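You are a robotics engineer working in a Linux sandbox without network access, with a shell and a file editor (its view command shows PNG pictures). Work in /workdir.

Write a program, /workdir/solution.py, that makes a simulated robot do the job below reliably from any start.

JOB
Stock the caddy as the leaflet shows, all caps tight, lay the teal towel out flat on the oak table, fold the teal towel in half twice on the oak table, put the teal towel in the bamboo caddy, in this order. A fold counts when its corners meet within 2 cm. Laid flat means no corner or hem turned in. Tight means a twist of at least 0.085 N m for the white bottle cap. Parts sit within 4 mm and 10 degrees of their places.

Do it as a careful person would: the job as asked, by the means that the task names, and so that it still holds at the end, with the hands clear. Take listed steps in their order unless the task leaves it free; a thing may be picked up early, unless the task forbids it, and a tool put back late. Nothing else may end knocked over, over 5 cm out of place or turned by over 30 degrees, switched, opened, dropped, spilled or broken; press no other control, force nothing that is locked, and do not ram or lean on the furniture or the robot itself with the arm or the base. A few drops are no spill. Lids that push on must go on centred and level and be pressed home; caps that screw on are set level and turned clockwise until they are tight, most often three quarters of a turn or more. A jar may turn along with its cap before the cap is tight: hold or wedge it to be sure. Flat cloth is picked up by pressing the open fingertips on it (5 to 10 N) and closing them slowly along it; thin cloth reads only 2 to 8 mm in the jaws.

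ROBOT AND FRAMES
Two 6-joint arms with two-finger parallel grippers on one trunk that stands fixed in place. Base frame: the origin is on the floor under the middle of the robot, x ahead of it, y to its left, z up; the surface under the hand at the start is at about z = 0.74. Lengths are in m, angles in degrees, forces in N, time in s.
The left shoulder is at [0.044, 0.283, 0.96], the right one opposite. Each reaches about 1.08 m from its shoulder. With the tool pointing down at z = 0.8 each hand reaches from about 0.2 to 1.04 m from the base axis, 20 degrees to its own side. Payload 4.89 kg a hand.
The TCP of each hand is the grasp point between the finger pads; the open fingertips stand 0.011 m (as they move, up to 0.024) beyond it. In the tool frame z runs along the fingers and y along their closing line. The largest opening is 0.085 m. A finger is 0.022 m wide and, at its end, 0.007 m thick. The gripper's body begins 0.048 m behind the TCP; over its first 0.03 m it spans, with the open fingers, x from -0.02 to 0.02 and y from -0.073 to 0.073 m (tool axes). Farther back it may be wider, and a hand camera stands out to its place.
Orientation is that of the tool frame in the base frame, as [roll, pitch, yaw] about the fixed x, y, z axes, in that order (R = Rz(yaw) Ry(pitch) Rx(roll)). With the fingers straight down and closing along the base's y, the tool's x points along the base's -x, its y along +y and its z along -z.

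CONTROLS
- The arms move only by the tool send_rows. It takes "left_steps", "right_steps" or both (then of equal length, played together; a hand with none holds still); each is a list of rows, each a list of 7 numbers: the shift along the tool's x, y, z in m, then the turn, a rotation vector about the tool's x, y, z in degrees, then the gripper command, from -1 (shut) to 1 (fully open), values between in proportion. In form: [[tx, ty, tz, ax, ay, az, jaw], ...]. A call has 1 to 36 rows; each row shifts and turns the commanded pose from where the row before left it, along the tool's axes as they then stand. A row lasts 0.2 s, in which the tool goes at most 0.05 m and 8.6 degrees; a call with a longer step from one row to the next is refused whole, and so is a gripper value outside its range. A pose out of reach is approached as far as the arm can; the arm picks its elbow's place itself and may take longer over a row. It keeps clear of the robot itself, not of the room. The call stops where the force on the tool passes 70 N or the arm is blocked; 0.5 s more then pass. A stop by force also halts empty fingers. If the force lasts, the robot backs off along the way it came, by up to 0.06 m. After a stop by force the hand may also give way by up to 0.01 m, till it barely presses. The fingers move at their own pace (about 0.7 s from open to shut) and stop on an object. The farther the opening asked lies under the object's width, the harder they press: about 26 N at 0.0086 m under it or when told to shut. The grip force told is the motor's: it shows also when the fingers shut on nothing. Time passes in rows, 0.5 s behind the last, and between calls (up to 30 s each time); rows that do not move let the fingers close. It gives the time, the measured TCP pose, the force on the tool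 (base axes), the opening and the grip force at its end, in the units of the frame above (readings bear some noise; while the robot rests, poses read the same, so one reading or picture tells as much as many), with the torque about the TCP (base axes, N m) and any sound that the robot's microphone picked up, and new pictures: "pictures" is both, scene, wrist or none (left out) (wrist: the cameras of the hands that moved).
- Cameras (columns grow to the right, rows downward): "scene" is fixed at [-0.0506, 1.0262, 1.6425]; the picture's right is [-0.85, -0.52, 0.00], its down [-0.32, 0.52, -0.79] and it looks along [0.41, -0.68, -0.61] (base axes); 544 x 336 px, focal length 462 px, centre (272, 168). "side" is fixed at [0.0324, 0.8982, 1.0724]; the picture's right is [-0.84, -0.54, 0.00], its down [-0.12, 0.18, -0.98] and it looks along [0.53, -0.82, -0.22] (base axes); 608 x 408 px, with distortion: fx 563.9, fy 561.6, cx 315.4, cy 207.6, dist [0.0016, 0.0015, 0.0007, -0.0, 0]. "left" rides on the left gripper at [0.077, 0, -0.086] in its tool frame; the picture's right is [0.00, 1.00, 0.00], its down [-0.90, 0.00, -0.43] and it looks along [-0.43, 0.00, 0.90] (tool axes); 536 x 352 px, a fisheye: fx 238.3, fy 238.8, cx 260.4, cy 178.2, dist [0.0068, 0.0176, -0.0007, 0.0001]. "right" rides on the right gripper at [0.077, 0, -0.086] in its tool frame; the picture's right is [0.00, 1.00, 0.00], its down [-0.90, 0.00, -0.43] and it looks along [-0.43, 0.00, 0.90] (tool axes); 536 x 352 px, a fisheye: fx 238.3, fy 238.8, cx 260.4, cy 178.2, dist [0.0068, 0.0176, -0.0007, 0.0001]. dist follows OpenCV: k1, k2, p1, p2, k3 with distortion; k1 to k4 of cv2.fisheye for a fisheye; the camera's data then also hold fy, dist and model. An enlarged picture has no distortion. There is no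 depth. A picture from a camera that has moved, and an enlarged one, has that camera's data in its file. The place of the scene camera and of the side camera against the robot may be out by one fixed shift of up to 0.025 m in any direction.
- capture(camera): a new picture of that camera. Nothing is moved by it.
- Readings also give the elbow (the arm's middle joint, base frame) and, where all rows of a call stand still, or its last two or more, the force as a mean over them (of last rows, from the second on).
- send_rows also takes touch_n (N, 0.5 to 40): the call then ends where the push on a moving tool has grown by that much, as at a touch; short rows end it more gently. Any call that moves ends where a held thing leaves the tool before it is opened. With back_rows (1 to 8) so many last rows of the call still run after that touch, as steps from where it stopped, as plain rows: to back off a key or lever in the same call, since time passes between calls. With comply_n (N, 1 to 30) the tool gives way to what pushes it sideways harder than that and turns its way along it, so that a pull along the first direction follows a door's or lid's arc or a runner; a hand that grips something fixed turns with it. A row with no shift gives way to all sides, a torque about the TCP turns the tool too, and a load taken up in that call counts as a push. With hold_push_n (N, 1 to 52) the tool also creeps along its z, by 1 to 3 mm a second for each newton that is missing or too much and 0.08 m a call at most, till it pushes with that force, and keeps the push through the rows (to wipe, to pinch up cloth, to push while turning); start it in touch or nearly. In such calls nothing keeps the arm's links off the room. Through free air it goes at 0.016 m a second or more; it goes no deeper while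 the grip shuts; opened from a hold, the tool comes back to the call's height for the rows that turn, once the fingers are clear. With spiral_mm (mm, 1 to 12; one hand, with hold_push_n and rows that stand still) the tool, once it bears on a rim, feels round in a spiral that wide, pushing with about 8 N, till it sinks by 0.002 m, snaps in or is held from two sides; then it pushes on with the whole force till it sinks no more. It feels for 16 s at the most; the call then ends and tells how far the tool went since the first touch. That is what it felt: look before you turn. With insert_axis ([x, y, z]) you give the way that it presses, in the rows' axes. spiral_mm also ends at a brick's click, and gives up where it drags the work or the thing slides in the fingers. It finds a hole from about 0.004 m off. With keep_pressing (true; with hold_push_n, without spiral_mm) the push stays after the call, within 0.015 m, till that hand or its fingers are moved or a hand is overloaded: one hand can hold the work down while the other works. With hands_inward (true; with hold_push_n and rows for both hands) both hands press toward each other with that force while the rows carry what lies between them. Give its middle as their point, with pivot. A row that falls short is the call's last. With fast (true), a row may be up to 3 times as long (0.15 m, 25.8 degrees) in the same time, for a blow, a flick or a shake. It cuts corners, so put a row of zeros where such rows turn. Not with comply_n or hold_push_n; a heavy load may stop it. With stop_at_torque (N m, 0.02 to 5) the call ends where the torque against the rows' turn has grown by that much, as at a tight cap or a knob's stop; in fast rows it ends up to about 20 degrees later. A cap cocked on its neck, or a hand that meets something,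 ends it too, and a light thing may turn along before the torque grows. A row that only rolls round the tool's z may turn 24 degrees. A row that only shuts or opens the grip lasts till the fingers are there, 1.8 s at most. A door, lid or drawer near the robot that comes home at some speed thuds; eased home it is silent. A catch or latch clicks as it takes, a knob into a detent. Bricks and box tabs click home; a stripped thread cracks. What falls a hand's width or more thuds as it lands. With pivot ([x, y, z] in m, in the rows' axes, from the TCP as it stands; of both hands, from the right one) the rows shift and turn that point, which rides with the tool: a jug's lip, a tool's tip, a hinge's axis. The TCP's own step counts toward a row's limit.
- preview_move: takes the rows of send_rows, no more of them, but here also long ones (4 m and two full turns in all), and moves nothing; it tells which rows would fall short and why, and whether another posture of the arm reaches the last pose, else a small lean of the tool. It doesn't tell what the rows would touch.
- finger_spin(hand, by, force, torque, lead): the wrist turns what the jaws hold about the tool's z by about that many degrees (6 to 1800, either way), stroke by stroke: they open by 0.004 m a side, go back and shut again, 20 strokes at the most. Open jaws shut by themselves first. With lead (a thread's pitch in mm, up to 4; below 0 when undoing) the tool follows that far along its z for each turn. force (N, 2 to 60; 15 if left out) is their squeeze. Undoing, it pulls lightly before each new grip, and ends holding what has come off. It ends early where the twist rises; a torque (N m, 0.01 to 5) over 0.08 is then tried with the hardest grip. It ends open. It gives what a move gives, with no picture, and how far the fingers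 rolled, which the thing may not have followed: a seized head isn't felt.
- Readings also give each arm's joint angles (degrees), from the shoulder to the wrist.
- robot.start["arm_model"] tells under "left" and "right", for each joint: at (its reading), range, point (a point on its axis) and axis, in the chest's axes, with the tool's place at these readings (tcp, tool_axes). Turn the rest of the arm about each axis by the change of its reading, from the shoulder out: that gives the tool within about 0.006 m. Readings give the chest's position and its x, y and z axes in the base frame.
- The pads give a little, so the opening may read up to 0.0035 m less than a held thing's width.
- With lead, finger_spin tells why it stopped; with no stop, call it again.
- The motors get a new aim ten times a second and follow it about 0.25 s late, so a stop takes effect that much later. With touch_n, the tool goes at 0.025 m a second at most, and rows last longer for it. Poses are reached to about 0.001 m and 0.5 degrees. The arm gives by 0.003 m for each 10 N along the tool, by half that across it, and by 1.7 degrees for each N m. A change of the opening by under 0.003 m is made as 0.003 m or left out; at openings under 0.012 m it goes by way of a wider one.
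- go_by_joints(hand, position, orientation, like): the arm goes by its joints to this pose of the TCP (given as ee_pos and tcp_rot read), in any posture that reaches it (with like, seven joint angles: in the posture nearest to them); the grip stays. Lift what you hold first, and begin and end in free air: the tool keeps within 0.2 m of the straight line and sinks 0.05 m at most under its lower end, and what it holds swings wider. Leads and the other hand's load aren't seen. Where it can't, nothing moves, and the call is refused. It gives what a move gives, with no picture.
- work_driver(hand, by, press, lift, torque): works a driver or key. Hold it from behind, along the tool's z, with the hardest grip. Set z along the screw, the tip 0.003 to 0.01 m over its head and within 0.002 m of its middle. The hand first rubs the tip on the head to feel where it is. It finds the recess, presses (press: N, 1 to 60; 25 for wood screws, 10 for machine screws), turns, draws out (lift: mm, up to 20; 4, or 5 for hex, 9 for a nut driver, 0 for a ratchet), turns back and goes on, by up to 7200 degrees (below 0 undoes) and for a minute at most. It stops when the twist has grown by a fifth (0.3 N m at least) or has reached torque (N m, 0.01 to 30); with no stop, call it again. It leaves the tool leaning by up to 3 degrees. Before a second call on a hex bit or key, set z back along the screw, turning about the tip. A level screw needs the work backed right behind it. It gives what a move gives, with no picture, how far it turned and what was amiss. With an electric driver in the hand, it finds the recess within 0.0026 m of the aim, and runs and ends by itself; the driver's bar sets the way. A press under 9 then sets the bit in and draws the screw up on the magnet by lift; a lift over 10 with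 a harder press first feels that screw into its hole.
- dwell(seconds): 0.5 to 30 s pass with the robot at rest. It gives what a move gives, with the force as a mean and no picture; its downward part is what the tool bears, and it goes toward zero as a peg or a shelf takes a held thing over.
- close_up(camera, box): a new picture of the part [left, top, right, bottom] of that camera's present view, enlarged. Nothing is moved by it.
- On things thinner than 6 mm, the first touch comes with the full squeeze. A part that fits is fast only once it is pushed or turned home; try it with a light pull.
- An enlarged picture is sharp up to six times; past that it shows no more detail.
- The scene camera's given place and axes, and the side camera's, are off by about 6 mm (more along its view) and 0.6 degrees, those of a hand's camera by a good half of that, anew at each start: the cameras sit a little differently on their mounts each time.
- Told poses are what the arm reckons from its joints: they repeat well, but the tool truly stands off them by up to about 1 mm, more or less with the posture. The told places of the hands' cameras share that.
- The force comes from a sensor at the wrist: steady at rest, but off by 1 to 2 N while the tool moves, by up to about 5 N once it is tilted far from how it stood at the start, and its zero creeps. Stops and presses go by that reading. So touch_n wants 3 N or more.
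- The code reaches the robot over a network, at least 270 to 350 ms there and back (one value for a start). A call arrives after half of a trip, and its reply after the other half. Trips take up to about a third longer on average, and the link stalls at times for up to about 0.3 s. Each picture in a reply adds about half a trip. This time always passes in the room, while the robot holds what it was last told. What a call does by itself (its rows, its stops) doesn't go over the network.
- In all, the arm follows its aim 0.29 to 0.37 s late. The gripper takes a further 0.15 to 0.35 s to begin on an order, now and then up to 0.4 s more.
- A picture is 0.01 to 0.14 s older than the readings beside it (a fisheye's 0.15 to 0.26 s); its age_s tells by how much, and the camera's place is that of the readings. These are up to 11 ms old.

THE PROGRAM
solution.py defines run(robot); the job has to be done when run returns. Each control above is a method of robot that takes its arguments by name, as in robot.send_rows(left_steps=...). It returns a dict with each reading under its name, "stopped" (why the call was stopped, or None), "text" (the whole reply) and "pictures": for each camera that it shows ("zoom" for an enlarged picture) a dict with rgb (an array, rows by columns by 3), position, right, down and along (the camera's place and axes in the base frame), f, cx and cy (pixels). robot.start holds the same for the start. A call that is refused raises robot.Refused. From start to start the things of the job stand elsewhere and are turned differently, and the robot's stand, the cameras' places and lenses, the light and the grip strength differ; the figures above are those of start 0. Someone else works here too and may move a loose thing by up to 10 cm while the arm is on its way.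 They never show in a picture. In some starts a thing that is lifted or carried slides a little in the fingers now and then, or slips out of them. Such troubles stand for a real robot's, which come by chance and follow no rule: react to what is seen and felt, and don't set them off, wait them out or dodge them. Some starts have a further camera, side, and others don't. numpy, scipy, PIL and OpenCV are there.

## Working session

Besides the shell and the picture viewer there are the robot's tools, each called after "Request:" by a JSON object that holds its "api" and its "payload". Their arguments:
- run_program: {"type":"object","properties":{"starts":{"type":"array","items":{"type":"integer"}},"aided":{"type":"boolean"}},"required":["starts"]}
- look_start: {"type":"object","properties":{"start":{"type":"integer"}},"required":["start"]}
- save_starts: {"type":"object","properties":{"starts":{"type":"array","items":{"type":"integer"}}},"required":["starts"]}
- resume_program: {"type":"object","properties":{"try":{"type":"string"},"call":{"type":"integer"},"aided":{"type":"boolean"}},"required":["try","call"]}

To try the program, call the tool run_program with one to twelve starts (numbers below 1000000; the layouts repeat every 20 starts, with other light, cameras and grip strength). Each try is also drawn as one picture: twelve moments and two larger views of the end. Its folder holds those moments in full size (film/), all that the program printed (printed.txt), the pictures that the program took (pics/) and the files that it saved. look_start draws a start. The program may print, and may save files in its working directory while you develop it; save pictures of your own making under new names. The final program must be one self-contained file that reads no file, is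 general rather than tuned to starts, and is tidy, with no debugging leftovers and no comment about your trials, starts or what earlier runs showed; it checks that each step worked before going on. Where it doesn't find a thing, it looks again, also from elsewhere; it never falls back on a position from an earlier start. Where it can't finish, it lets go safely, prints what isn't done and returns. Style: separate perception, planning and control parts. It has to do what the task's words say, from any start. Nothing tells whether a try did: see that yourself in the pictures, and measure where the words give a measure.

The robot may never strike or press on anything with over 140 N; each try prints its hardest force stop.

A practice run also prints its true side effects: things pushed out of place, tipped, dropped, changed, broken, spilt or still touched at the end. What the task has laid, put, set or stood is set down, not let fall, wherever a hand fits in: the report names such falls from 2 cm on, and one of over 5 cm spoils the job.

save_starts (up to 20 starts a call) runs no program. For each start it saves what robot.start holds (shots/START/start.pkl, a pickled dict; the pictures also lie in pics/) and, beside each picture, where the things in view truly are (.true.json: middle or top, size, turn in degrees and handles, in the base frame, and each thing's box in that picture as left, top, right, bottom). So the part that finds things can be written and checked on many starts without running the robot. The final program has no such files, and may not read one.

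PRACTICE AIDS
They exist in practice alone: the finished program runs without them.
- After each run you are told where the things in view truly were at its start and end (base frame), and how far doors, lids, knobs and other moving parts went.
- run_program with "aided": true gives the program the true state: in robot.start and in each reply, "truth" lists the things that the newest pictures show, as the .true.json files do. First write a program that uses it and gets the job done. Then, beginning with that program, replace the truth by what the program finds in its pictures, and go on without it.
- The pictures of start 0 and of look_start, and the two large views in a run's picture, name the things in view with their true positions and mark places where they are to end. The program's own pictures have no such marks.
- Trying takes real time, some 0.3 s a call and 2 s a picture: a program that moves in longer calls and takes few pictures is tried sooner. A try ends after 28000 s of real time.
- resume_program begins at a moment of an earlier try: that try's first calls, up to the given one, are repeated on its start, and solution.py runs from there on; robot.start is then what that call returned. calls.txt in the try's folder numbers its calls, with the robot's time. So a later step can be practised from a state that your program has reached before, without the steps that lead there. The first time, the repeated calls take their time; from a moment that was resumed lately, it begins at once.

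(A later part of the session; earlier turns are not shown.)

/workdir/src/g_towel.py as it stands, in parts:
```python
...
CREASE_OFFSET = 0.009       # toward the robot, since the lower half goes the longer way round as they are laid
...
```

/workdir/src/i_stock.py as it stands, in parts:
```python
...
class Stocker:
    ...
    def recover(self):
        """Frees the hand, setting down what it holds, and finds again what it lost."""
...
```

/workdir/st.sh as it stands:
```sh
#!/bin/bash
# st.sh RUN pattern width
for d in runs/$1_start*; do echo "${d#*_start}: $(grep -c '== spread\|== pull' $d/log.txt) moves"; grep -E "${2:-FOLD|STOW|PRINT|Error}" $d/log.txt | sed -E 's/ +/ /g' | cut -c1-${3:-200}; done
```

Request:
{"api": "run_program", "payload": {"starts": [20,21,22,23,24,26,28,32,34,36,37,39], "aided": true}}

```text
start 20: the program ran to its end; ended at 532 s after 199 calls; force stops 0; side effects: none; picture: runs/035_start20/film.png
truly, at the start (base frame, m): micellar water bottle middle [0.655, 0.315, 0.791], turned -21.0 degrees; cotton pad jar middle [0.704, 0.429, 0.773], turned -92.0 degrees; face brush middle [0.652, 0.24, 0.787], turned -131.0 degrees; white bottle cap middle [0.651, 0.1, 0.749], turned -39.0 degrees; bamboo jar lid middle [0.537, 0.36, 0.747], turned -105.0 degrees; brush cover middle [0.341, 0.321, 0.753], turned -180.0 degrees; teal towel middle [0.502, -0.344, 0.758], its own corners [[0.534, -0.282, 0.743], [0.533, -0.4, 0.743], [0.441, -0.49, 0.743], [0.466, -0.247, 0.743]], 40% lying open; oak table top [0.588, 0.03, 0.74], turned -90.0 degrees; bamboo caddy top [0.388, 0.175, 0.75], turned -90.0 degrees; leaflet middle [0.807, 0.152, 0.873], turned -89.0 degrees; dust cover middle [0.553, 0.545, 0.745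], turned -90.0 degrees; bamboo caddy middle [0.428, 0.175, 0.756], turned -90.0 degrees; purple colour pan middle [0.473, 0.545, 0.745], turned -90.0 degrees; dust cover middle [0.553, 0.62, 0.745], turned -90.0 degrees; leaflet middle [0.727, 0.71, 0.873], turned -90.0 degrees
truly, at the end (base frame, m): micellar water bottle middle [0.655, 0.315, 0.791], turned -21.0 degrees; cotton pad jar middle [0.704, 0.429, 0.773], turned -92.0 degrees; face brush middle [0.652, 0.24, 0.787], turned -131.0 degrees; white bottle cap middle [0.651, 0.1, 0.749], turned -39.0 degrees; bamboo jar lid middle [0.537, 0.36, 0.747], turned -105.0 degrees; brush cover middle [0.341, 0.321, 0.753], turned -180.0 degrees; teal towel middle [0.496, -0.078, 0.753], its own corners [[0.427, 0.001, 0.745], [0.423, -0.012, 0.743], [0.43, -0.09, 0.769], [0.441, 0.01, 0.757]], 27% lying open; oak table top [0.588, 0.03, 0.74], turned -90.0 degrees; bamboo caddy top [0.388, 0.175, 0.75], turned -90.0 degrees; bamboo caddy middle [0.428, 0.175, 0.756], turned -90.0 degrees; hair claw middle [0.468, -0.63, 0.792], turned -20.0 degrees; cream pot middle [0.358, -0.64, 0.785], turned -90.0 degrees; folded blue shorts middle [0.419, -0.695, 0.764], turned -89.0 degrees; leaflet middle [0.807, 0.152, 0.873], turned -89.0 degrees; folded purple shorts middle [0.411, -0.698, 0.748], turned -91.0 degrees; yellow dish middle [0.623, -0.62, 0.751], turned -90.0 degrees
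failed the folded towel in the tray is not neat
failed stopped in row 4 (left hand): the held thing left the tool; the commanded pose is now the measured one

start 21: the program ran to its end; ended at 312 s after 125 calls; force stops 0; side effects: spa towel is still touched; picture: runs/035_start21/film.png
truly, at the start (base frame, m): micellar water bottle middle [0.674, 0.394, 0.791], turned 44.0 degrees; cotton pad jar middle [0.508, 0.339, 0.773], turned -162.0 degrees; face brush middle [0.599, 0.128, 0.787], turned 10.0 degrees; white bottle cap middle [0.445, 0.274, 0.749], turned 81.0 degrees; bamboo jar lid middle [0.63, 0.015, 0.747], turned -172.0 degrees; brush cover middle [0.594, 0.261, 0.753], turned -71.0 degrees; teal towel middle [0.587, -0.405, 0.758], its own corners [[0.606, -0.329, 0.743], [0.616, -0.456, 0.743], [0.547, -0.552, 0.77], [0.553, -0.312, 0.743]], 37% lying open; oak table top [0.588, -0.02, 0.74], turned -90.0 degrees; bamboo caddy top [0.367, 0.104, 0.75], turned -86.0 degrees; bamboo caddy middle [0.407, 0.106, 0.756], turned -86.0 degrees; leaflet middle [0.812, 0.083, 0.873], turned -90.0 degrees; dust cover middle [0.553, 0.495, 0.745], turned -90.0 degrees; purple colour pan middle [0.473, 0.495, 0.745], turned -90.0 degrees
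truly, at the end (base frame, m): micellar water bottle middle [0.674, 0.394, 0.791], turned 44.0 degrees; cotton pad jar middle [0.508, 0.339, 0.773], turned -162.0 degrees; face brush middle [0.599, 0.128, 0.787], turned 10.0 degrees; white bottle cap middle [0.445, 0.274, 0.749], turned 81.0 degrees; bamboo jar lid middle [0.63, 0.015, 0.747], turned -172.0 degrees; brush cover middle [0.594, 0.261, 0.753], turned -71.0 degrees; teal towel middle [0.372, -0.229, 0.766], its own corners [[0.302, -0.212, 0.829], [0.315, -0.156, 0.745], [0.316, -0.171, 0.743], [0.314, -0.245, 0.742]], 22% lying open; oak table top [0.588, -0.02, 0.74], turned -90.0 degrees; bamboo caddy top [0.367, 0.104, 0.75], turned -86.0 degrees; bamboo caddy middle [0.407, 0.106, 0.756], turned -86.0 degrees; hair claw middle [0.468, -0.68, 0.792], turned -20.0 degrees; cream pot middle [0.358, -0.69, 0.785], turned -90.0 degrees; folded blue shorts middle [0.419, -0.745, 0.764], turned -89.0 degrees; folded purple shorts middle [0.411, -0.748, 0.748], turned -91.0 degrees; yellow dish middle [0.623, -0.67, 0.751], turned -90.0 degrees
failed the folded towel in the tray is not neat
setback: a pose was out of reach
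failed a pose was out of reach

start 22: the program ran to its end; ended at 419 s after 151 calls; force stops 0; side effects: spa towel is still touched; picture: runs/035_start22/film.png
truly, at the start (base frame, m): micellar water bottle middle [0.416, 0.35, 0.791], turned 89.0 degrees; cotton pad jar middle [0.379, 0.436, 0.773], turned -20.0 degrees; face brush middle [0.724, 0.352, 0.787], turned -5.0 degrees; white bottle cap middle [0.47, 0.431, 0.749], turned 93.0 degrees; bamboo jar lid middle [0.606, 0.446, 0.747], turned 156.0 degrees; brush cover middle [0.667, 0.223, 0.753], turned -99.0 degrees; teal towel middle [0.608, -0.428, 0.761], its own corners [[0.632, -0.336, 0.743], [0.667, -0.448, 0.743], [0.651, -0.488, 0.754], [0.537, -0.365, 0.743]], 34% lying open; oak table top [0.638, 0.03, 0.74], turned -90.0 degrees; bamboo caddy top [0.438, 0.175, 0.75], turned -90.0 degrees; leaflet middle [0.864, 0.184, 0.873], turned -90.0 degrees; bamboo caddy middle [0.478, 0.175, 0.756], turned -90.0 degrees; dust cover middle [0.603, 0.545, 0.745], turned -90.0 degrees; purple colour pan middle [0.523, 0.545, 0.745], turned -90.0 degrees; dust cover middle [0.603, 0.62, 0.745], turned -90.0 degrees; orange colour pan middle [0.443, 0.545, 0.745], turned -90.0 degrees; pink colour pan middle [0.523, 0.62, 0.745], turned -90.0 degrees
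truly, at the end (base frame, m): micellar water bottle middle [0.416, 0.35, 0.791], turned 89.0 degrees; cotton pad jar middle [0.379, 0.436, 0.773], turned -20.0 degrees; face brush middle [0.724, 0.352, 0.787], turned -5.0 degrees; white bottle cap middle [0.47, 0.431, 0.749], turned 93.0 degrees; bamboo jar lid middle [0.606, 0.446, 0.747], turned 156.0 degrees; brush cover middle [0.667, 0.223, 0.753], turned -99.0 degrees; teal towel middle [0.548, -0.174, 0.744], its own corners [[0.41, -0.322, 0.743], [0.42, -0.027, 0.743], [0.679, -0.02, 0.744], [0.686, -0.316, 0.743]], 92% lying open; oak table top [0.638, 0.03, 0.74], turned -90.0 degrees; bamboo caddy top [0.438, 0.175, 0.75], turned -90.0 degrees; bamboo caddy middle [0.478, 0.175, 0.756], turned -90.0 degrees; hair claw middle [0.518, -0.63, 0.792], turned -20.0 degrees; yellow dish middle [0.673, -0.62, 0.751], turned -90.0 degrees; cream pot middle [0.408, -0.64, 0.785], turned -90.0 degrees; folded purple shorts middle [0.461, -0.698, 0.748], turned -91.0 degrees; leaflet middle [0.864, 0.184, 0.873], turned -90.0 degrees; folded blue shorts middle [0.469, -0.695, 0.764], turned -89.0 degrees
failed the first fold is not neat
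failed the towel is not in the fingers
ty})
    ~~~~~~~~^^^^^^^^^^^^^^^^^^^^^^^^^^^^^^^^^^^^^^^^^^^^^^^^^^^^^^^^
  File "solution.py", line 1147, in move
    raise Setback(self.stopped or "a pose was out of reach")
<run_path>.Setback: stopped in row 3 (right hand): the held thing left the tool; the commanded pose is now the measured one

start 23: the program ran to its end; ended at 619 s after 231 calls; force stops 0; side effects: none; picture: runs/035_start23/film.png
truly, at the start (base frame, m): micellar water bottle middle [0.475, 0.453, 0.791], turned 126.0 degrees; cotton pad jar middle [0.624, 0.426, 0.773], turned -106.0 degrees; face brush middle [0.73, 0.29, 0.787], turned -58.0 degrees; white bottle cap middle [0.554, 0.438, 0.749], turned 43.0 degrees; bamboo jar lid middle [0.716, 0.421, 0.747], turned -23.0 degrees; brush cover middle [0.73, 0.145, 0.753], turned -118.0 degrees; teal towel middle [0.629, -0.336, 0.759], its own corners [[0.657, -0.256, 0.743], [0.651, -0.38, 0.743], [0.59, -0.483, 0.765], [0.593, -0.241, 0.743]], 36% lying open; oak table top [0.688, 0.08, 0.74], turned -90.0 degrees; bamboo caddy top [0.488, 0.225, 0.75], turned -90.0 degrees; bamboo caddy middle [0.528, 0.225, 0.756], turned -90.0 degrees; leaflet middle [0.899, 0.211, 0.873], turned -89.0 degrees; dust cover middle [0.653, 0.595, 0.745], turned -90.0 degrees; purple colour pan middle [0.573, 0.595, 0.745], turned -90.0 degrees; orange colour pan middle [0.493, 0.595, 0.745], turned -90.0 degrees; dust cover middle [0.653, 0.67, 0.745], turned -90.0 degrees; pink colour pan middle [0.573, 0.67, 0.745], turned -90.0 degrees
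truly, at the end (base frame, m): micellar water bottle middle [0.475, 0.453, 0.791], turned 126.0 degrees; cotton pad jar middle [0.624, 0.426, 0.773], turned -106.0 degrees; face brush middle [0.73, 0.29, 0.787], turned -58.0 degrees; white bottle cap middle [0.554, 0.438, 0.749], turned 43.0 degrees; bamboo jar lid middle [0.716, 0.421, 0.747], turned -23.0 degrees; brush cover middle [0.73, 0.145, 0.753], turned -118.0 degrees; teal towel middle [0.485, 0.206, 0.765], its own corners [[0.416, 0.274, 0.762], [0.452, 0.263, 0.764], [0.417, 0.177, 0.783], [0.408, 0.273, 0.755]], 25% lying open; oak table top [0.688, 0.08, 0.74], turned -90.0 degrees; bamboo caddy top [0.488, 0.225, 0.75], turned -90.0 degrees; bamboo caddy middle [0.528, 0.225, 0.756], turned -90.0 degrees; leaflet middle [0.899, 0.211, 0.873], turned -89.0 degrees
failed the folded towel in the tray is not neat
failed the folded towel in the tray is not neat

start 24: the program ran to its end; ended at 381 s after 148 calls; force stops 0; side effects: spa towel is still touched; picture: runs/035_start24/film.png
truly, at the start (base frame, m): micellar water bottle middle [0.486, 0.394, 0.791], turned 164.0 degrees; cotton pad jar middle [0.496, 0.274, 0.773], turned -118.0 degrees; face brush middle [0.57, 0.281, 0.787], turned 118.0 degrees; white bottle cap middle [0.371, 0.276, 0.749], turned 45.0 degrees; bamboo jar lid middle [0.586, 0.38, 0.747], turned -142.0 degrees; brush cover middle [0.674, 0.131, 0.753], turned -154.0 degrees; teal towel middle [0.573, -0.402, 0.759], its own corners [[0.589, -0.326, 0.743], [0.619, -0.45, 0.743], [0.557, -0.569, 0.745], [0.522, -0.328, 0.743]], 40% lying open; oak table top [0.638, -0.02, 0.74], turned -90.0 degrees; bamboo caddy top [0.5, 0.017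, 0.75], turned -6.0 degrees; leaflet middle [0.844, 0.08, 0.873], turned -86.0 degrees; dust cover middle [0.603, 0.495, 0.745], turned -90.0 degrees; bamboo caddy middle [0.505, 0.057, 0.756], turned -6.0 degrees; purple colour pan middle [0.523, 0.495, 0.745], turned -90.0 degrees; dust cover middle [0.603, 0.57, 0.745], turned -90.0 degrees; orange colour pan middle [0.443, 0.495, 0.745], turned -90.0 degrees; pink colour pan middle [0.523, 0.57, 0.745], turned -90.0 degrees
truly, at the end (base frame, m): micellar water bottle middle [0.486, 0.394, 0.791], turned 164.0 degrees; cotton pad jar middle [0.496, 0.274, 0.773], turned -118.0 degrees; face brush middle [0.57, 0.281, 0.787], turned 118.0 degrees; white bottle cap middle [0.371, 0.276, 0.749], turned 45.0 degrees; bamboo jar lid middle [0.586, 0.38, 0.747], turned -142.0 degrees; brush cover middle [0.674, 0.131, 0.753], turned -154.0 degrees; teal towel middle [0.583, -0.232, 1.053], its own corners [[0.558, -0.277, 0.992], [0.537, -0.296, 1.043], [0.546, -0.292, 1.011], [0.55, -0.287, 0.999]], 14% lying open; oak table top [0.638, -0.02, 0.74], turned -90.0 degrees; bamboo caddy top [0.5, 0.017, 0.75], turned -6.0 degrees; hair claw middle [0.518, -0.68, 0.792], turned -20.0 degrees; cream pot middle [0.408, -0.69, 0.785], turned -90.0 degrees; folded blue shorts middle [0.469, -0.745, 0.764], turned -89.0 degrees; folded purple shorts middle [0.461, -0.748, 0.748], turned -91.0 degrees
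setback: a pose was out of reach
failed a pose was out of reach
^^^^^^^^^^^^^^^^^^^^^^^^^^^^^^^^^^^^^^^^^^^^^^^^^^^^^^^^^
              for hand in holding}, step=0.025)
              ^^^^^^^^^^^^^^^^^^^^^^^^^^^^^^^^^
  File "solution.py", line 1147, in move
    raise Setback(self.stopped or "a pose was out of reach")
<run_path>.Setback: a pose was out of reach

start 26: the program ran to its end; ended at 666 s after 254 calls; force stops 0; side effects: spa towel is still touched; picture: runs/035_start26/film.png
truly, at the start (base frame, m): micellar water bottle middle [0.606, 0.348, 0.791], turned -39.0 degrees; cotton pad jar middle [0.464, 0.365, 0.773], turned 171.0 degrees; face brush middle [0.625, 0.256, 0.787], turned 60.0 degrees; white bottle cap middle [0.576, 0.431, 0.749], turned -61.0 degrees; bamboo jar lid middle [0.339, 0.449, 0.747], turned 106.0 degrees; brush cover middle [0.624, 0.157, 0.753], turned -166.0 degrees; teal towel middle [0.564, -0.401, 0.76], its own corners [[0.588, -0.311, 0.745], [0.612, -0.447, 0.743], [0.567, -0.538, 0.784], [0.474, -0.309, 0.743]], 39% lying open; oak table top [0.588, 0.03, 0.74], turned -90.0 degrees; bamboo caddy top [0.388, 0.175, 0.75], turned -90.0 degrees; leaflet middle [0.784, 0.086, 0.873], turned -93.0 degrees; dust cover middle [0.553, 0.545, 0.745], turned -90.0 degrees; bamboo caddy middle [0.428, 0.175, 0.756], turned -90.0 degrees; purple colour pan middle [0.473, 0.545, 0.745], turned -90.0 degrees; dust cover middle [0.553, 0.62, 0.745], turned -90.0 degrees; orange colour pan middle [0.393, 0.545, 0.745], turned -90.0 degrees; pink colour pan middle [0.473, 0.62, 0.745], turned -90.0 degrees
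truly, at the end (base frame, m): micellar water bottle middle [0.606, 0.348, 0.791], turned -39.0 degrees; cotton pad jar middle [0.464, 0.365, 0.773], turned 171.0 degrees; face brush middle [0.625, 0.256, 0.787], turned 60.0 degrees; white bottle cap middle [0.576, 0.431, 0.749], turned -61.0 degrees; bamboo jar lid middle [0.339, 0.449, 0.747], turned 106.0 degrees; brush cover middle [0.624, 0.157, 0.753], turned -166.0 degrees; teal towel middle [0.481, -0.119, 0.743], its own corners [[0.339, -0.266, 0.743], [0.347, 0.031, 0.743], [0.625, 0.024, 0.743], [0.611, -0.272, 0.743]], 95% lying open; oak table top [0.588, 0.03, 0.74], turned -90.0 degrees; bamboo caddy top [0.388, 0.175, 0.75], turned -90.0 degrees; bamboo caddy middle [0.428, 0.175, 0.756], turned -90.0 degrees; leaflet middle [0.784, 0.086, 0.873], turned -93.0 degrees; hair claw middle [0.468, -0.63, 0.792], turned -20.0 degrees; yellow dish middle [0.623, -0.62, 0.751], turned -90.0 degrees; cream pot middle [0.358, -0.64, 0.785], turned -90.0 degrees; folded purple shorts middle [0.411, -0.698, 0.748], turned -91.0 degrees; folded blue shorts middle [0.419, -0.695, 0.764], turned -89.0 degrees
failed the towel is not in the fingers
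pty})
    ~~~~~~~~^^^^^^^^^^^^^^^^^^^^^^^^^^^^^^^^^^^^^^^^^^^^^^^^^^^^^^^^
  File "solution.py", line 1147, in move
    raise Setback(self.stopped or "a pose was out of reach")
<run_path>.Setback: stopped in row 3 (left hand): the held thing left the tool; the commanded pose is now the measured one

start 28: the program ran to its end; ended at 598 s after 229 calls; force stops 0; side effects: none; picture: runs/035_start28/film.png
truly, at the start (base frame, m): micellar water bottle middle [0.634, 0.338, 0.791], turned 43.0 degrees; cotton pad jar middle [0.716, 0.218, 0.773], turned -112.0 degrees; face brush middle [0.566, 0.354, 0.787], turned 61.0 degrees; white bottle cap middle [0.673, 0.088, 0.749], turned 155.0 degrees; bamboo jar lid middle [0.491, 0.371, 0.747], turned -48.0 degrees; brush cover middle [0.411, 0.281, 0.753], turned 94.0 degrees; teal towel middle [0.562, -0.438, 0.76], its own corners [[0.58, -0.358, 0.747], [0.605, -0.484, 0.743], [0.553, -0.584, 0.775], [0.467, -0.343, 0.743]], 40% lying open; oak table top [0.638, -0.02, 0.74], turned -90.0 degrees; bamboo caddy top [0.438, 0.125, 0.75], turned -90.0 degrees; bamboo caddy middle [0.478, 0.125, 0.756], turned -90.0 degrees; leaflet middle [0.867, 0.12, 0.873], turned -90.0 degrees; dust cover middle [0.603, 0.495, 0.745], turned -90.0 degrees; purple colour pan middle [0.523, 0.495, 0.745], turned -90.0 degrees; yellow dish middle [0.673, -0.67, 0.751], turned -90.0 degrees; orange colour pan middle [0.443, 0.495, 0.745], turned -90.0 degrees; hair claw middle [0.518, -0.68, 0.792], turned -20.0 degrees
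truly, at the end (base frame, m): micellar water bottle middle [0.634, 0.338, 0.791], turned 43.0 degrees; cotton pad jar middle [0.716, 0.218, 0.773], turned -112.0 degrees; face brush middle [0.566, 0.354, 0.787], turned 61.0 degrees; white bottle cap middle [0.673, 0.088, 0.749], turned 155.0 degrees; bamboo jar lid middle [0.491, 0.371, 0.747], turned -48.0 degrees; brush cover middle [0.411, 0.281, 0.753], turned 94.0 degrees; teal towel middle [0.53, -0.218, 0.747], its own corners [[0.453, -0.072, 0.744], [0.476, -0.366, 0.743], [0.474, -0.362, 0.763], [0.47, -0.071, 0.752]], 51% lying open; oak table top [0.638, -0.02, 0.74], turned -90.0 degrees; bamboo caddy top [0.438, 0.125, 0.75], turned -90.0 degrees; bamboo caddy middle [0.478, 0.125, 0.756], turned -90.0 degrees; orange colour pan middle [0.443, 0.495, 0.745], turned -90.0 degrees
failed stopped in row 3 (right hand): the held thing left the tool; the commanded pose is now the measured one
failed the first fold is not neat

start 32: the program ran to its end; ended at 523 s after 199 calls; force stops 0; side effects: none; picture: runs/035_start32/film.png
truly, at the start (base frame, m): micellar water bottle middle [0.43, 0.517, 0.791], turned 133.0 degrees; cotton pad jar middle [0.286, 0.494, 0.773], turned 103.0 degrees; face brush middle [0.352, 0.486, 0.787], turned -170.0 degrees; white bottle cap middle [0.605, 0.467, 0.749], turned -53.0 degrees; bamboo jar lid middle [0.601, 0.276, 0.747], turned 114.0 degrees; brush cover middle [0.508, 0.451, 0.753], turned -149.0 degrees; teal towel middle [0.49, -0.3, 0.758], its own corners [[0.51, -0.215, 0.743], [0.539, -0.342, 0.742], [0.477, -0.433, 0.785], [0.399, -0.198, 0.743]], 40% lying open; oak table top [0.538, 0.13, 0.74], turned -90.0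 degrees; bamboo caddy top [0.338, 0.275, 0.75], turned -90.0 degrees; bamboo caddy middle [0.378, 0.275, 0.756], turned -90.0 degrees; leaflet middle [0.767, 0.248, 0.873], turned -87.0 degrees; dust cover middle [0.503, 0.645, 0.745], turned -90.0 degrees; purple colour pan middle [0.423, 0.645, 0.745], turned -90.0 degrees; orange colour pan middle [0.343, 0.645, 0.745], turned -90.0 degrees; dust cover middle [0.503, 0.72, 0.745], turned -90.0 degrees; pink colour pan middle [0.423, 0.72, 0.745], turned -90.0 degrees
truly, at the end (base frame, m): micellar water bottle middle [0.43, 0.517, 0.791], turned 133.0 degrees; cotton pad jar middle [0.286, 0.494, 0.773], turned 103.0 degrees; face brush middle [0.352, 0.486, 0.787], turned -170.0 degrees; white bottle cap middle [0.605, 0.467, 0.749], turned -53.0 degrees; bamboo jar lid middle [0.601, 0.276, 0.747], turned 114.0 degrees; brush cover middle [0.508, 0.451, 0.753], turned -149.0 degrees; teal towel middle [0.485, -0.199, 0.748], its own corners [[0.419, -0.348, 0.748], [0.408, -0.053, 0.743], [0.473, -0.054, 0.743], [0.419, -0.343, 0.743]], 51% lying open; oak table top [0.538, 0.13, 0.74], turned -90.0 degrees; bamboo caddy top [0.338, 0.275, 0.75], turned -90.0 degrees; yellow dish middle [0.573, -0.52, 0.751], turned -90.0 degrees; hair claw middle [0.418, -0.53, 0.792], turned -20.0 degrees; pink shorts middle [0.752, -0.559, 0.776], its own corners (two of the hem, then the upper outer ends) [[0.706, -0.548, 0.744], [0.716, -0.679, 0.744], [0.82, -0.677, 0.748], [0.845, -0.529, 0.745]], the middle of its top edge [0.772, -0.635, 0.744], 18% lying open; folded purple shorts middle [0.362, -0.598, 0.748], turned -91.0 degrees; cream pot middle [0.308, -0.54, 0.785], turned -90.0 degrees; folded blue shorts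 middle [0.369, -0.595, 0.764], turned -89.0 degrees; laundry basket middle [0.758, -0.58, 0.782], turned -90.0 degrees
failed the fingers did not take all four layers
setback: the towel is not in the fingers
setback: the towel is not in the fingers
failed stopped in row 17 (left hand): the held thing left the tool; the commanded pose is now the measured one

start 34: the program ran to its end; ended at 119 s after 44 calls; force stops 0; side effects: spa towel is still touched; picture: runs/035_start34/film.png
truly, at the start (base frame, m): micellar water bottle middle [0.379, 0.349, 0.791], turned 95.0 degrees; cotton pad jar middle [0.282, 0.269, 0.773], turned 152.0 degrees; face brush middle [0.611, 0.207, 0.787], turned -147.0 degrees; white bottle cap middle [0.292, 0.395, 0.749], turned 94.0 degrees; bamboo jar lid middle [0.508, 0.289, 0.747], turned 109.0 degrees; brush cover middle [0.609, 0.079, 0.753], turned -39.0 degrees; teal towel middle [0.465, -0.381, 0.759], its own corners [[0.485, -0.31, 0.743], [0.504, -0.431, 0.743], [0.42, -0.526, 0.744], [0.418, -0.266, 0.743]], 38% lying open; oak table top [0.538, -0.02, 0.74], turned -90.0 degrees; bamboo caddy top [0.431, 0.007, 0.75], turned 16.0 degrees; leaflet middle [0.767, 0.12, 0.873], turned -90.0 degrees; bamboo caddy middle [0.42, 0.046, 0.756], turned 16.0 degrees; yellow dish middle [0.573, -0.67, 0.751], turned -90.0 degrees; pink shorts middle [0.752, -0.709, 0.776], its own corners (two of the hem, then the upper outer ends) [[0.706, -0.699, 0.744], [0.715, -0.829, 0.744], [0.82, -0.828, 0.748], [0.845, -0.679, 0.745]], the middle of its top edge [0.772, -0.785, 0.744], 18% lying open; dust cover middle [0.503, 0.495, 0.745], turned -90.0 degrees; laundry basket middle [0.758, -0.73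, 0.782], turned -90.0 degrees
truly, at the end (base frame, m): micellar water bottle middle [0.379, 0.349, 0.791], turned 95.0 degrees; cotton pad jar middle [0.282, 0.269, 0.773], turned 152.0 degrees; face brush middle [0.611, 0.207, 0.787], turned -147.0 degrees; white bottle cap middle [0.292, 0.395, 0.749], turned 94.0 degrees; bamboo jar lid middle [0.508, 0.289, 0.747], turned 109.0 degrees; brush cover middle [0.609, 0.079, 0.753], turned -39.0 degrees; teal towel middle [0.484, -0.351, 0.743], its own corners [[0.608, -0.192, 0.743], [0.632, -0.488, 0.749], [0.353, -0.502, 0.744], [0.345, -0.208, 0.743]], 95% lying open; oak table top [0.538, -0.02, 0.74], turned -90.0 degrees; bamboo caddy top [0.431, 0.007, 0.75], turned 16.0 degrees; hair claw middle [0.418, -0.68, 0.792], turned -20.0 degrees; yellow dish middle [0.573, -0.67, 0.751], turned -90.0 degrees; cream pot middle [0.308, -0.69, 0.785], turned -90.0 degrees; folded purple shorts middle [0.361, -0.748, 0.748], turned -91.0 degrees; folded blue shorts middle [0.369, -0.745, 0.764], turned -89.0 degrees; bamboo caddy middle [0.42, 0.046, 0.756], turned 16.0 degrees; pink shorts middle [0.752, -0.709, 0.776], its own corners (two of the hem, then the upper outer ends) [[0.706, -0.699, 0.744], [0.715, -0.829, 0.744], [0.82, -0.828, 0.748], [0.845, -0.679, 0.745]], the middle of its top edge [0.772, -0.785, 0.744], 18% lying open
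failed the towel is not in the fingers
ty})
    ~~~~~~~~^^^^^^^^^^^^^^^^^^^^^^^^^^^^^^^^^^^^^^^^^^^^^^^^^^^^^^^^
  File "solution.py", line 1147, in move
    raise Setback(self.stopped or "a pose was out of reach")
<run_path>.Setback: stopped in row 3 (right hand): the held thing left the tool; the commanded pose is now the measured one

start 36: the program ran to its end; ended at 248 s after 102 calls; force stops 0; side effects: none; picture: runs/035_start36/film.png
truly, at the start (base frame, m): micellar water bottle middle [0.365, 0.393, 0.791], turned -43.0 degrees; cotton pad jar middle [0.574, 0.368, 0.773], turned 98.0 degrees; face brush middle [0.553, 0.283, 0.787], turned -174.0 degrees; white bottle cap middle [0.444, 0.284, 0.749], turned 5.0 degrees; bamboo jar lid middle [0.628, 0.152, 0.747], turned 105.0 degrees; brush cover middle [0.468, 0.335, 0.753], turned -158.0 degrees; teal towel middle [0.568, -0.451, 0.758], its own corners [[0.582, -0.362, 0.743], [0.615, -0.49, 0.742], [0.572, -0.587, 0.782], [0.477, -0.356, 0.743]], 39% lying open; oak table top [0.588, -0.02, 0.74], turned -90.0 degrees; bamboo caddy top [0.388, 0.125, 0.75], turned -90.0 degrees; bamboo caddy middle [0.428, 0.125, 0.756], turned -90.0 degrees; leaflet middle [0.811, 0.065, 0.873], turned -92.0 degrees; dust cover middle [0.553, 0.495, 0.745], turned -90.0 degrees; purple colour pan middle [0.473, 0.495, 0.745], turned -90.0 degrees
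truly, at the end (base frame, m): micellar water bottle middle [0.365, 0.393, 0.791], turned -43.0 degrees; cotton pad jar middle [0.574, 0.368, 0.773], turned 98.0 degrees; face brush middle [0.553, 0.283, 0.787], turned -174.0 degrees; white bottle cap middle [0.444, 0.284, 0.749], turned 5.0 degrees; bamboo jar lid middle [0.628, 0.152, 0.747], turned 105.0 degrees; brush cover middle [0.468, 0.335, 0.753], turned -158.0 degrees; teal towel middle [0.484, -0.226, 0.754], its own corners [[0.525, -0.172, 0.743], [0.387, -0.299, 0.743], [0.566, -0.207, 0.748], [0.645, -0.22, 0.751]], 37% lying open; oak table top [0.588, -0.02, 0.74], turned -90.0 degrees; bamboo caddy top [0.388, 0.125, 0.75], turned -90.0 degrees; bamboo caddy middle [0.428, 0.125, 0.756], turned -90.0 degrees; leaflet middle [0.811, 0.065, 0.873], turned -92.0 degrees; hair claw middle [0.468, -0.68, 0.792], turned -20.0 degrees; cream pot middle [0.358, -0.69, 0.785], turned -90.0 degrees
failed the second fold is not neat
setback: the towel is not in the fingers
failed stopped in row 4 (right hand): the held thing left the tool; the commanded pose is now the measured one

start 37: the program ran to its end; ended at 402 s after 154 calls; force stops 0; side effects: spa towel is still touched; picture: runs/035_start37/film.png
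truly, at the start (base frame, m): micellar water bottle middle [0.257, 0.282, 0.791], turned 112.0 degrees; cotton pad jar middle [0.365, 0.334, 0.773], turned 167.0 degrees; face brush middle [0.621, 0.024, 0.787], turned -167.0 degrees; white bottle cap middle [0.614, 0.223, 0.749], turned 100.0 degrees; bamboo jar lid middle [0.606, 0.364, 0.747], turned 9.0 degrees; brush cover middle [0.612, 0.087, 0.753], turned -84.0 degrees; teal towel middle [0.463, -0.459, 0.759], its own corners [[0.498, -0.397, 0.743], [0.487, -0.521, 0.742], [0.44, -0.585, 0.776], [0.422, -0.372, 0.743]], 38% lying open; oak table top [0.538, -0.02, 0.74], turned -90.0 degrees; bamboo caddy top [0.433, 0.007, 0.75], turned 8.0 degrees; leaflet middle [0.767, 0.12, 0.873], turned -90.0 degrees; bamboo caddy middle [0.427, 0.047, 0.756], turned 8.0 degrees; dust cover middle [0.503, 0.495, 0.745], turned -90.0 degrees; purple colour pan middle [0.423, 0.495, 0.745], turned -90.0 degrees
truly, at the end (base frame, m): micellar water bottle middle [0.257, 0.282, 0.791], turned 112.0 degrees; cotton pad jar middle [0.365, 0.334, 0.773], turned 167.0 degrees; face brush middle [0.621, 0.024, 0.787], turned -167.0 degrees; white bottle cap middle [0.614, 0.223, 0.749], turned 100.0 degrees; bamboo jar lid middle [0.606, 0.364, 0.747], turned 9.0 degrees; brush cover middle [0.612, 0.087, 0.753], turned -84.0 degrees; teal towel middle [0.516, -0.359, 0.748], its own corners [[0.655, -0.241, 0.743], [0.571, -0.527, 0.743], [0.461, -0.511, 0.749], [0.39, -0.226, 0.743]], 71% lying open; oak table top [0.538, -0.02, 0.74], turned -90.0 degrees; bamboo caddy top [0.433, 0.007, 0.75], turned 8.0 degrees; hair claw middle [0.418, -0.68, 0.792], turned -20.0 degrees; yellow dish middle [0.573, -0.67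, 0.751], turned -90.0 degrees; bamboo caddy middle [0.427, 0.047, 0.756], turned 8.0 degrees; cream pot middle [0.308, -0.69, 0.785], turned -90.0 degrees; folded blue shorts middle [0.369, -0.745, 0.764], turned -89.0 degrees; folded purple shorts middle [0.361, -0.748, 0.748], turned -91.0 degrees; pink shorts middle [0.752, -0.709, 0.776], its own corners (two of the hem, then the upper outer ends) [[0.706, -0.699, 0.744], [0.715, -0.829, 0.744], [0.82, -0.828, 0.748], [0.845, -0.679, 0.745]], the middle of its top edge [0.772, -0.785, 0.744], 18% lying open
setback: the towel is not in the fingers
failed the first fold is not neat
failed the towel is not in the fingers
ty})
    ~~~~~~~~^^^^^^^^^^^^^^^^^^^^^^^^^^^^^^^^^^^^^^^^^^^^^^^^^^^^^^^^
  File "solution.py", line 1147, in move
    raise Setback(self.stopped or "a pose was out of reach")
<run_path>.Setback: stopped in row 4 (right hand): the held thing left the tool; the commanded pose is now the measured one

start 39: the program ran to its end; ended at 442 s after 176 calls; force stops 0; side effects: none; picture: runs/035_start39/film.png
truly, at the start (base frame, m): micellar water bottle middle [0.303, 0.336, 0.791], turned 69.0 degrees; cotton pad jar middle [0.597, 0.365, 0.773], turned 28.0 degrees; face brush middle [0.663, 0.206, 0.787], turned -130.0 degrees; white bottle cap middle [0.346, 0.413, 0.749], turned -25.0 degrees; bamboo jar lid middle [0.473, 0.365, 0.747], turned 118.0 degrees; brush cover middle [0.657, 0.269, 0.753], turned -37.0 degrees; teal towel middle [0.551, -0.383, 0.76], its own corners [[0.572, -0.296, 0.743], [0.595, -0.427, 0.742], [0.55, -0.436, 0.779], [0.476, -0.276, 0.743]], 35% lying open; oak table top [0.588, 0.08, 0.74], turned -90.0 degrees; bamboo caddy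 top [0.501, 0.099, 0.75], turned 10.0 degrees; leaflet middle [0.817, 0.22, 0.873], turned -90.0 degrees; dust cover middle [0.553, 0.595, 0.745], turned -90.0 degrees; bamboo caddy middle [0.494, 0.138, 0.756], turned 10.0 degrees; purple colour pan middle [0.473, 0.595, 0.745], turned -90.0 degrees; orange colour pan middle [0.393, 0.595, 0.745], turned -90.0 degrees; dust cover middle [0.553, 0.67, 0.745], turned -90.0 degrees; pink colour pan middle [0.473, 0.67, 0.745], turned -90.0 degrees
truly, at the end (base frame, m): micellar water bottle middle [0.303, 0.336, 0.791], turned 69.0 degrees; cotton pad jar middle [0.597, 0.365, 0.773], turned 28.0 degrees; face brush middle [0.663, 0.206, 0.787], turned -130.0 degrees; white bottle cap middle [0.346, 0.413, 0.749], turned -25.0 degrees; bamboo jar lid middle [0.473, 0.365, 0.747], turned 118.0 degrees; brush cover middle [0.657, 0.269, 0.753], turned -37.0 degrees; teal towel middle [0.521, 0.097, 0.765], its own corners [[0.477, 0.019, 0.753], [0.466, 0.02, 0.776], [0.464, 0.02, 0.767], [0.454, 0.037, 0.756]], 25% lying open; oak table top [0.588, 0.08, 0.74], turned -90.0 degrees; bamboo caddy top [0.501, 0.098, 0.75], turned 10.0 degrees; bamboo caddy middle [0.494, 0.138, 0.756], turned 10.0 degrees; leaflet middle [0.817, 0.22, 0.873], turned -90.0 degrees; hair claw middle [0.468, -0.58, 0.792], turned -20.0 degrees; cream pot middle [0.358, -0.59, 0.785], turned -90.0 degrees; folded blue shorts middle [0.419, -0.645, 0.764], turned -89.0 degrees
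setback: the towel is not in the fingers
failed the first fold is not neat
```

```bash
cd /workdir; ./st.sh 035 'FOLD|STOW|PRINT|LAYERS|HANG|== (fetch|shake)' 150 | sed 's/stopped in row.*: the held/held/; s/; the comm.*//'
```

```text
20: 5 moves
 FOLD variant 0.04 8
 HANG [(0.0039, 32.0), (0.0039, 31.7)] L [-14,18,24] R [-51,1,24] [9,33,3,27]
 FOLD1 L [1,-5,4] R [26,-3,10] box [145,297,159,297] fill 1.00 ok
 LAYERS 2 True [(0.0092, 29.4)] (0.045, 12)
 FOLD2 spread 96/97 [[4,-7,4],[18,-85,30],[-6,-96,16]] box [143,142,163,140] fill 0.98 ok
 LAYERS 4 True [(0.0176, 29.8)] (0.07, 16)
 STOW spread 127/129 [[-16,59,10],[5,121,31],[-23,125,17]] box [151,201,136,198] fill 0.98 NO mid [-24,-37]
PRINT failed the folded towel in the tray is not neat
 FOLD variant 0.03 6
== fetch 
== shake_out 
 HANG [(0.0045, 31.4), (0.0039, 31.7)] L [-12,22,24] R [-11,16,10] [7,31,14,24]
 FOLD1 L [3,14,3] R [2,14,6] box [144,307,142,303] fill 1.00 ok
 LAYERS 2 True [(0.0104, 28.6)] (0.045, 12)
 FOLD2 spread 92/95 [[5,13,4],[7,-53,35],[3,-79,26]] box [144,150,151,143] fill 0.98 ok
PRINT failed held thing left the tool
21: 3 moves
 FOLD variant 0.03 6
 HANG [(0.0032, 42.7), (0.0036, 42.9)] L [-8,9,10] R [-6,9,14] [14,24,15,29]
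 FOLD1 L [5,9,5] R [9,8,5] box [142,302,144,298] fill 1.00 ok
 LAYERS 2 True [(0.0076, 30.7)] (0.045, 12)
 FOLD2 spread 85/88 [[6,7,4],[14,-44,40],[4,-78,26]] box [142,135,155,146] fill 0.98 ok
 LAYERS 4 True [(0.016, 37.0)] (0.07, 16)
 STOW spread 112/112 [[8,99,0],[10,111,2],[9,14,31]] box [148,148,151,116] fill 0.96 NO mid [-2,-7]
PRINT failed the folded towel in the tray is not neat
 FOLD variant 0.04 8
== fetch 
PRINT setback: a pose was out of reach
PRINT failed a pose was out of reach
22: 6 moves
 FOLD variant 0.04 8
 HANG [(0.0049, 25.6), (0.0059, 9.8)] L [-59,26,17] R [-25,-2,28] [11,28,3,31]
 FOLD1 L [-24,4,0] R [25,-2,9] box [133,293,161,302] fill 0.99 NO
PRINT failed the first fold is not neat
 FOLD variant 0.03 6
== shake_out 
PRINT failed the towel is not in the fingers
23: 6 moves
 FOLD variant 0.04 8
 HANG [(0.0043, 38.9), (0.0043, 39.5)] L [-43,16,4] R [-5,17,1] [30,34,30,31]
 FOLD1 L [-18,9,1] R [-5,10,4] box [144,302,146,301] fill 1.00 ok
 LAYERS 2 True [(0.0079, 38.8)] (0.045, 12)
 FOLD2 spread 94/97 [[-15,7,3],[-11,-66,29],[-6,-87,24]] box [147,146,148,144] fill 0.99 ok
 LAYERS 4 True [(0.0144, 39.0)] (0.07, 16)
 STOW spread 137/137 [[-18,42,8],[-9,137,-1],[1,110,-6]] box [141,171,161,181] fill 0.97 NO mid [-14,-47]
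PRINT failed the folded towel in the tray is not neat
 FOLD variant 0.03 6
== fetch 
== shake_out 
 HANG [(0.004, 38.8), (0.004, 38.8)] L [-29,7,24] R [-28,17,24] [3,27,7,31]
 FOLD1 L [14,8,2] R [12,12,16] box [146,302,148,299] fill 1.00 ok
 LAYERS 2 True [(0.0072, 32.7)] (0.045, 12)
 FOLD2 spread 100/103 [[14,4,4],[19,-50,47],[3,-96,26]] box [144,149,150,146] fill 0.99 ok
 LAYERS 4 False [(0.0101, 36.2)] (0.07, 16)
 FOLD2 spread 111/113 [[15,3,4],[46,-11,6],[2,-107,25]] box [142,151,149,146] fill 0.99 ok
 LAYERS 4 True [(0.0173, 37.3)] (0.07, 19)
 STOW spread 97/100 [[8,0,7],[43,-14,9],[0,-96,28]] box [133,143,153,147] fill 0.99 NO mid [-5,-16]
PRINT failed the folded towel in the tray is not neat
24: 4 moves
 FOLD variant 0.04 8
 HANG [(0.0036, 36.8), (0.0043, 9.1)] L [-8,17,3] R [-23,13,5] [12,15,12,17]
 FOLD1 L [-15,11,1] R [-8,9,4] box [151,305,145,298] fill 1.00 ok
 LAYERS 2 True [(0.0079, 28.8)] (0.045, 12)
 FOLD2 spread 100/103 [[-17,10,1],[-18,-62,38],[-4,-89,25]] box [147,150,149,143] fill 0.99 ok
 LAYERS 4 False [(0.0097, 34.6)] (0.07, 16)
 FOLD2 spread 19/21 [[-16,10,1],[-11,11,9],[-10,-2,17]] box [144,150,146,141] fill 0.99 ok
 LAYERS 4 True [(0.0176, 35.1)] (0.07, 19)
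 STOW spread 17/24 [[-14,9,2],[-15,5,9],[-15,-7,17]] box [144,145,143,133] fill 0.99 ok mid [-1,1]
 FOLD variant 0.03 6
== fetch 
PRINT setback: a pose was out of reach
PRINT failed a pose was out of reach
26: 9 moves
 FOLD variant 0.04 8
 HANG [(0.0041, 22.6), (0.0041, 22.6)] L [-25,14,-3] R [-25,6,3] [15,12,8,11]
 FOLD1 L [-11,12,7] R [-8,5,4] box [150,305,147,299] fill 1.00 ok
 LAYERS 2 True [(0.0084, 21.6)] (0.045, 12)
 FOLD2 spread 94/95 [[-10,11,7],[-5,-50,47],[2,-82,25]] box [147,148,153,144] fill 0.98 ok
 LAYERS 4 False [(0.0127, 22.4)] (0.07, 16)
 FOLD2 spread 15/18 [[-10,10,7],[0,11,11],[0,-1,18]] box [152,151,145,144] fill 0.99 ok
 LAYERS 4 True [(0.0219, 20.1)] (0.07, 19)
 STOW spread 14/19 [[-10,8,6],[-3,8,12],[-1,-3,18]] box [155,150,146,140] fill 0.99 ok mid [2,-3]
 FOLD variant 0.03 6
== fetch 
== shake_out 
== shake_out 
PRINT failed the towel is not in the fingers
28: 10 moves
 FOLD variant 0.03 6
PRINT failed held thing left the tool
 FOLD variant 0.04 8
== shake_out 
 HANG [(0.0039, 6.6), (0.0044, 2.0)] L [30,-66,0] R [-290,-53,0] [3,3,3,3]
== shake_out 
 HANG [(0.006, 9.6), (0.0039, 22.7)] L [-27,3,22] R [-30,3,26] [5,27,3,29]
 FOLD1 L [17,1,8] R [-2,4,20] box [164,300,131,301] fill 0.99 NO
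PRINT failed the first fold is not neat
32: 7 moves
 FOLD variant 0.04 8
 HANG [(0.0036, 11.8), (0.004, 41.6)] L [-24,-13,1] R [-44,-16,26] [14,15,4,30]
 FOLD1 L [-2,-15,9] R [28,-12,7] box [140,305,159,294] fill 0.99 ok
 LAYERS 2 False [(0.0043, 25.8)] (0.045, 12)
 FOLD1 L [-1,-15,9] R [23,-2,6] box [143,292,157,289] fill 1.00 ok
 LAYERS 2 True [(0.0083, 29.8)] (0.045, 15)
 FOLD2 spread 103/105 [[-1,-15,10],[16,-94,32],[-5,-103,22]] box [141,142,162,140] fill 0.99 ok
 LAYERS 4 False [(0.0112, 40.8)] (0.07, 16)
 FOLD2 spread 101/104 [[-1,-15,10],[20,-82,35],[-4,-101,25]] box [145,141,157,139] fill 0.99 ok
 LAYERS 4 False [(0.0101, 39.0)] (0.07, 19)
 FOLD2 spread 106/108 [[-1,-14,10],[20,-88,34],[-3,-106,23]] box [145,143,156,137] fill 0.99 ok
 LAYERS 4 False [(0.0108, 42.6)] (0.07, 22)
PRINT failed the fingers did not take all four layers
 FOLD variant 0.03 6
== shake_out 
PRINT setback: the towel is not in the fingers
PRINT setback: the towel is not in the fingers
 HANG [(0.0025, 9.0), (0.0025, 10.2)] L [-40,0,-2] R [-15,0,2] [5,3,3,5]
PRINT failed held thing left the tool
34: 1 moves
 FOLD variant 0.03 6
PRINT failed the towel is not in the fingers
36: 3 moves
 FOLD variant 0.04 8
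 HANG [(0.0033, 29.8), (0.0039, 29.6)] L [-30,24,26] R [-19,20,-1] [4,30,16,15]
 FOLD1 L [25,22,6] R [-9,23,6] box [152,315,142,301] fill 0.99 ok
 LAYERS 2 True [(0.0075, 20.6)] (0.045, 12)
 FOLD2 spread 197/197 [[26,23,7],[7,-10,14],[68,-170,0]] box [153,178,143,164] fill 0.97 NO
PRINT failed the second fold is not neat
 FOLD variant 0.03 6
== shake_out 
PRINT setback: the towel is not in the fingers
PRINT failed held thing left the tool
37: 7 moves
 FOLD variant 0.04 8
PRINT setback: the towel is not in the fingers
 HANG [(0.0041, 32.6), (0.0041, 33.0)] L [-17,3,30] R [-26,4,28] [3,33,3,31]
 FOLD1 L [-36,6,3] R [-34,1,6] box [133,306,133,295] fill 1.00 NO
PRINT failed the first fold is not neat
 FOLD variant 0.03 6
== shake_out 
PRINT failed the towel is not in the fingers
39: 6 moves
 FOLD variant 0.03 6
PRINT setback: the towel is not in the fingers
 HANG [(0.0027, 5.6), (0.0036, 7.9)] L [-40,-8,10] R [-45,-7,13] [3,13,3,16]
 FOLD1 L [-36,-3,4] R [-34,-7,5] box [132,305,133,290] fill 1.00 NO
PRINT failed the first fold is not neat
 FOLD variant 0.04 8
== shake_out 
 HANG [(0.004, 33.7), (0.0057, 24.2)] L [-34,10,23] R [-17,5,16] [5,28,15,31]
 FOLD1 L [21,11,4] R [-8,14,5] box [151,308,145,295] fill 1.00 ok
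 LAYERS 2 True [(0.0084, 26.0)] (0.045, 12)
 FOLD2 spread 24/24 [[22,9,4],[4,-4,9],[9,-5,16]] box [149,152,143,144] fill 0.99 ok
 LAYERS 4 True [(0.0181, 29.8)] (0.07, 16)
 STOW spread 29/29 [[21,20,3],[3,13,14],[3,11,23]] box [138,140,150,142] fill 0.99 ok mid [-5,-20]
```

```bash
cd /workdir
python3 - <<'P'
import glob,cv2,numpy as np
fs=[]
for s,tag in ((20,'FOLD2'),(21,'FOLD2'),(24,'FOLD2'),(26,'FOLD2'),(39,'FOLD2'),(26,'STOW'),(24,'STOW'),(20,'FOLD1'),(37,'FOLD1'),(36,'FOLD1')):
    fs+=[(s,f) for f in sorted(glob.glob(f'runs/035_start{s}/z{tag}*.png'),key=lambda f:int(f.split('_')[-1][:-4]))[:2 if tag=='FOLD2' and s in(24,26) else 1]]
H=260; r=[]
for s,f in fs:
    im=cv2.imread(f); k=min(H/im.shape[0],340/im.shape[1]); im=cv2.resize(im,None,fx=k,fy=k,interpolation=cv2.INTER_AREA); im=np.pad(im,((0,H-im.shape[0]),(0,340-im.shape[1]),(0,0)))
    r.append(cv2.putText(im,f'{s} '+f.split('/z')[-1][:-4],(4,16),0,0.5,(0,255,255),1))
cv2.imwrite('v/m.png',np.vstack([np.hstack(r[k:k+4]) for k in range(0,12,4)]))
P
```

```text
(no output)
```

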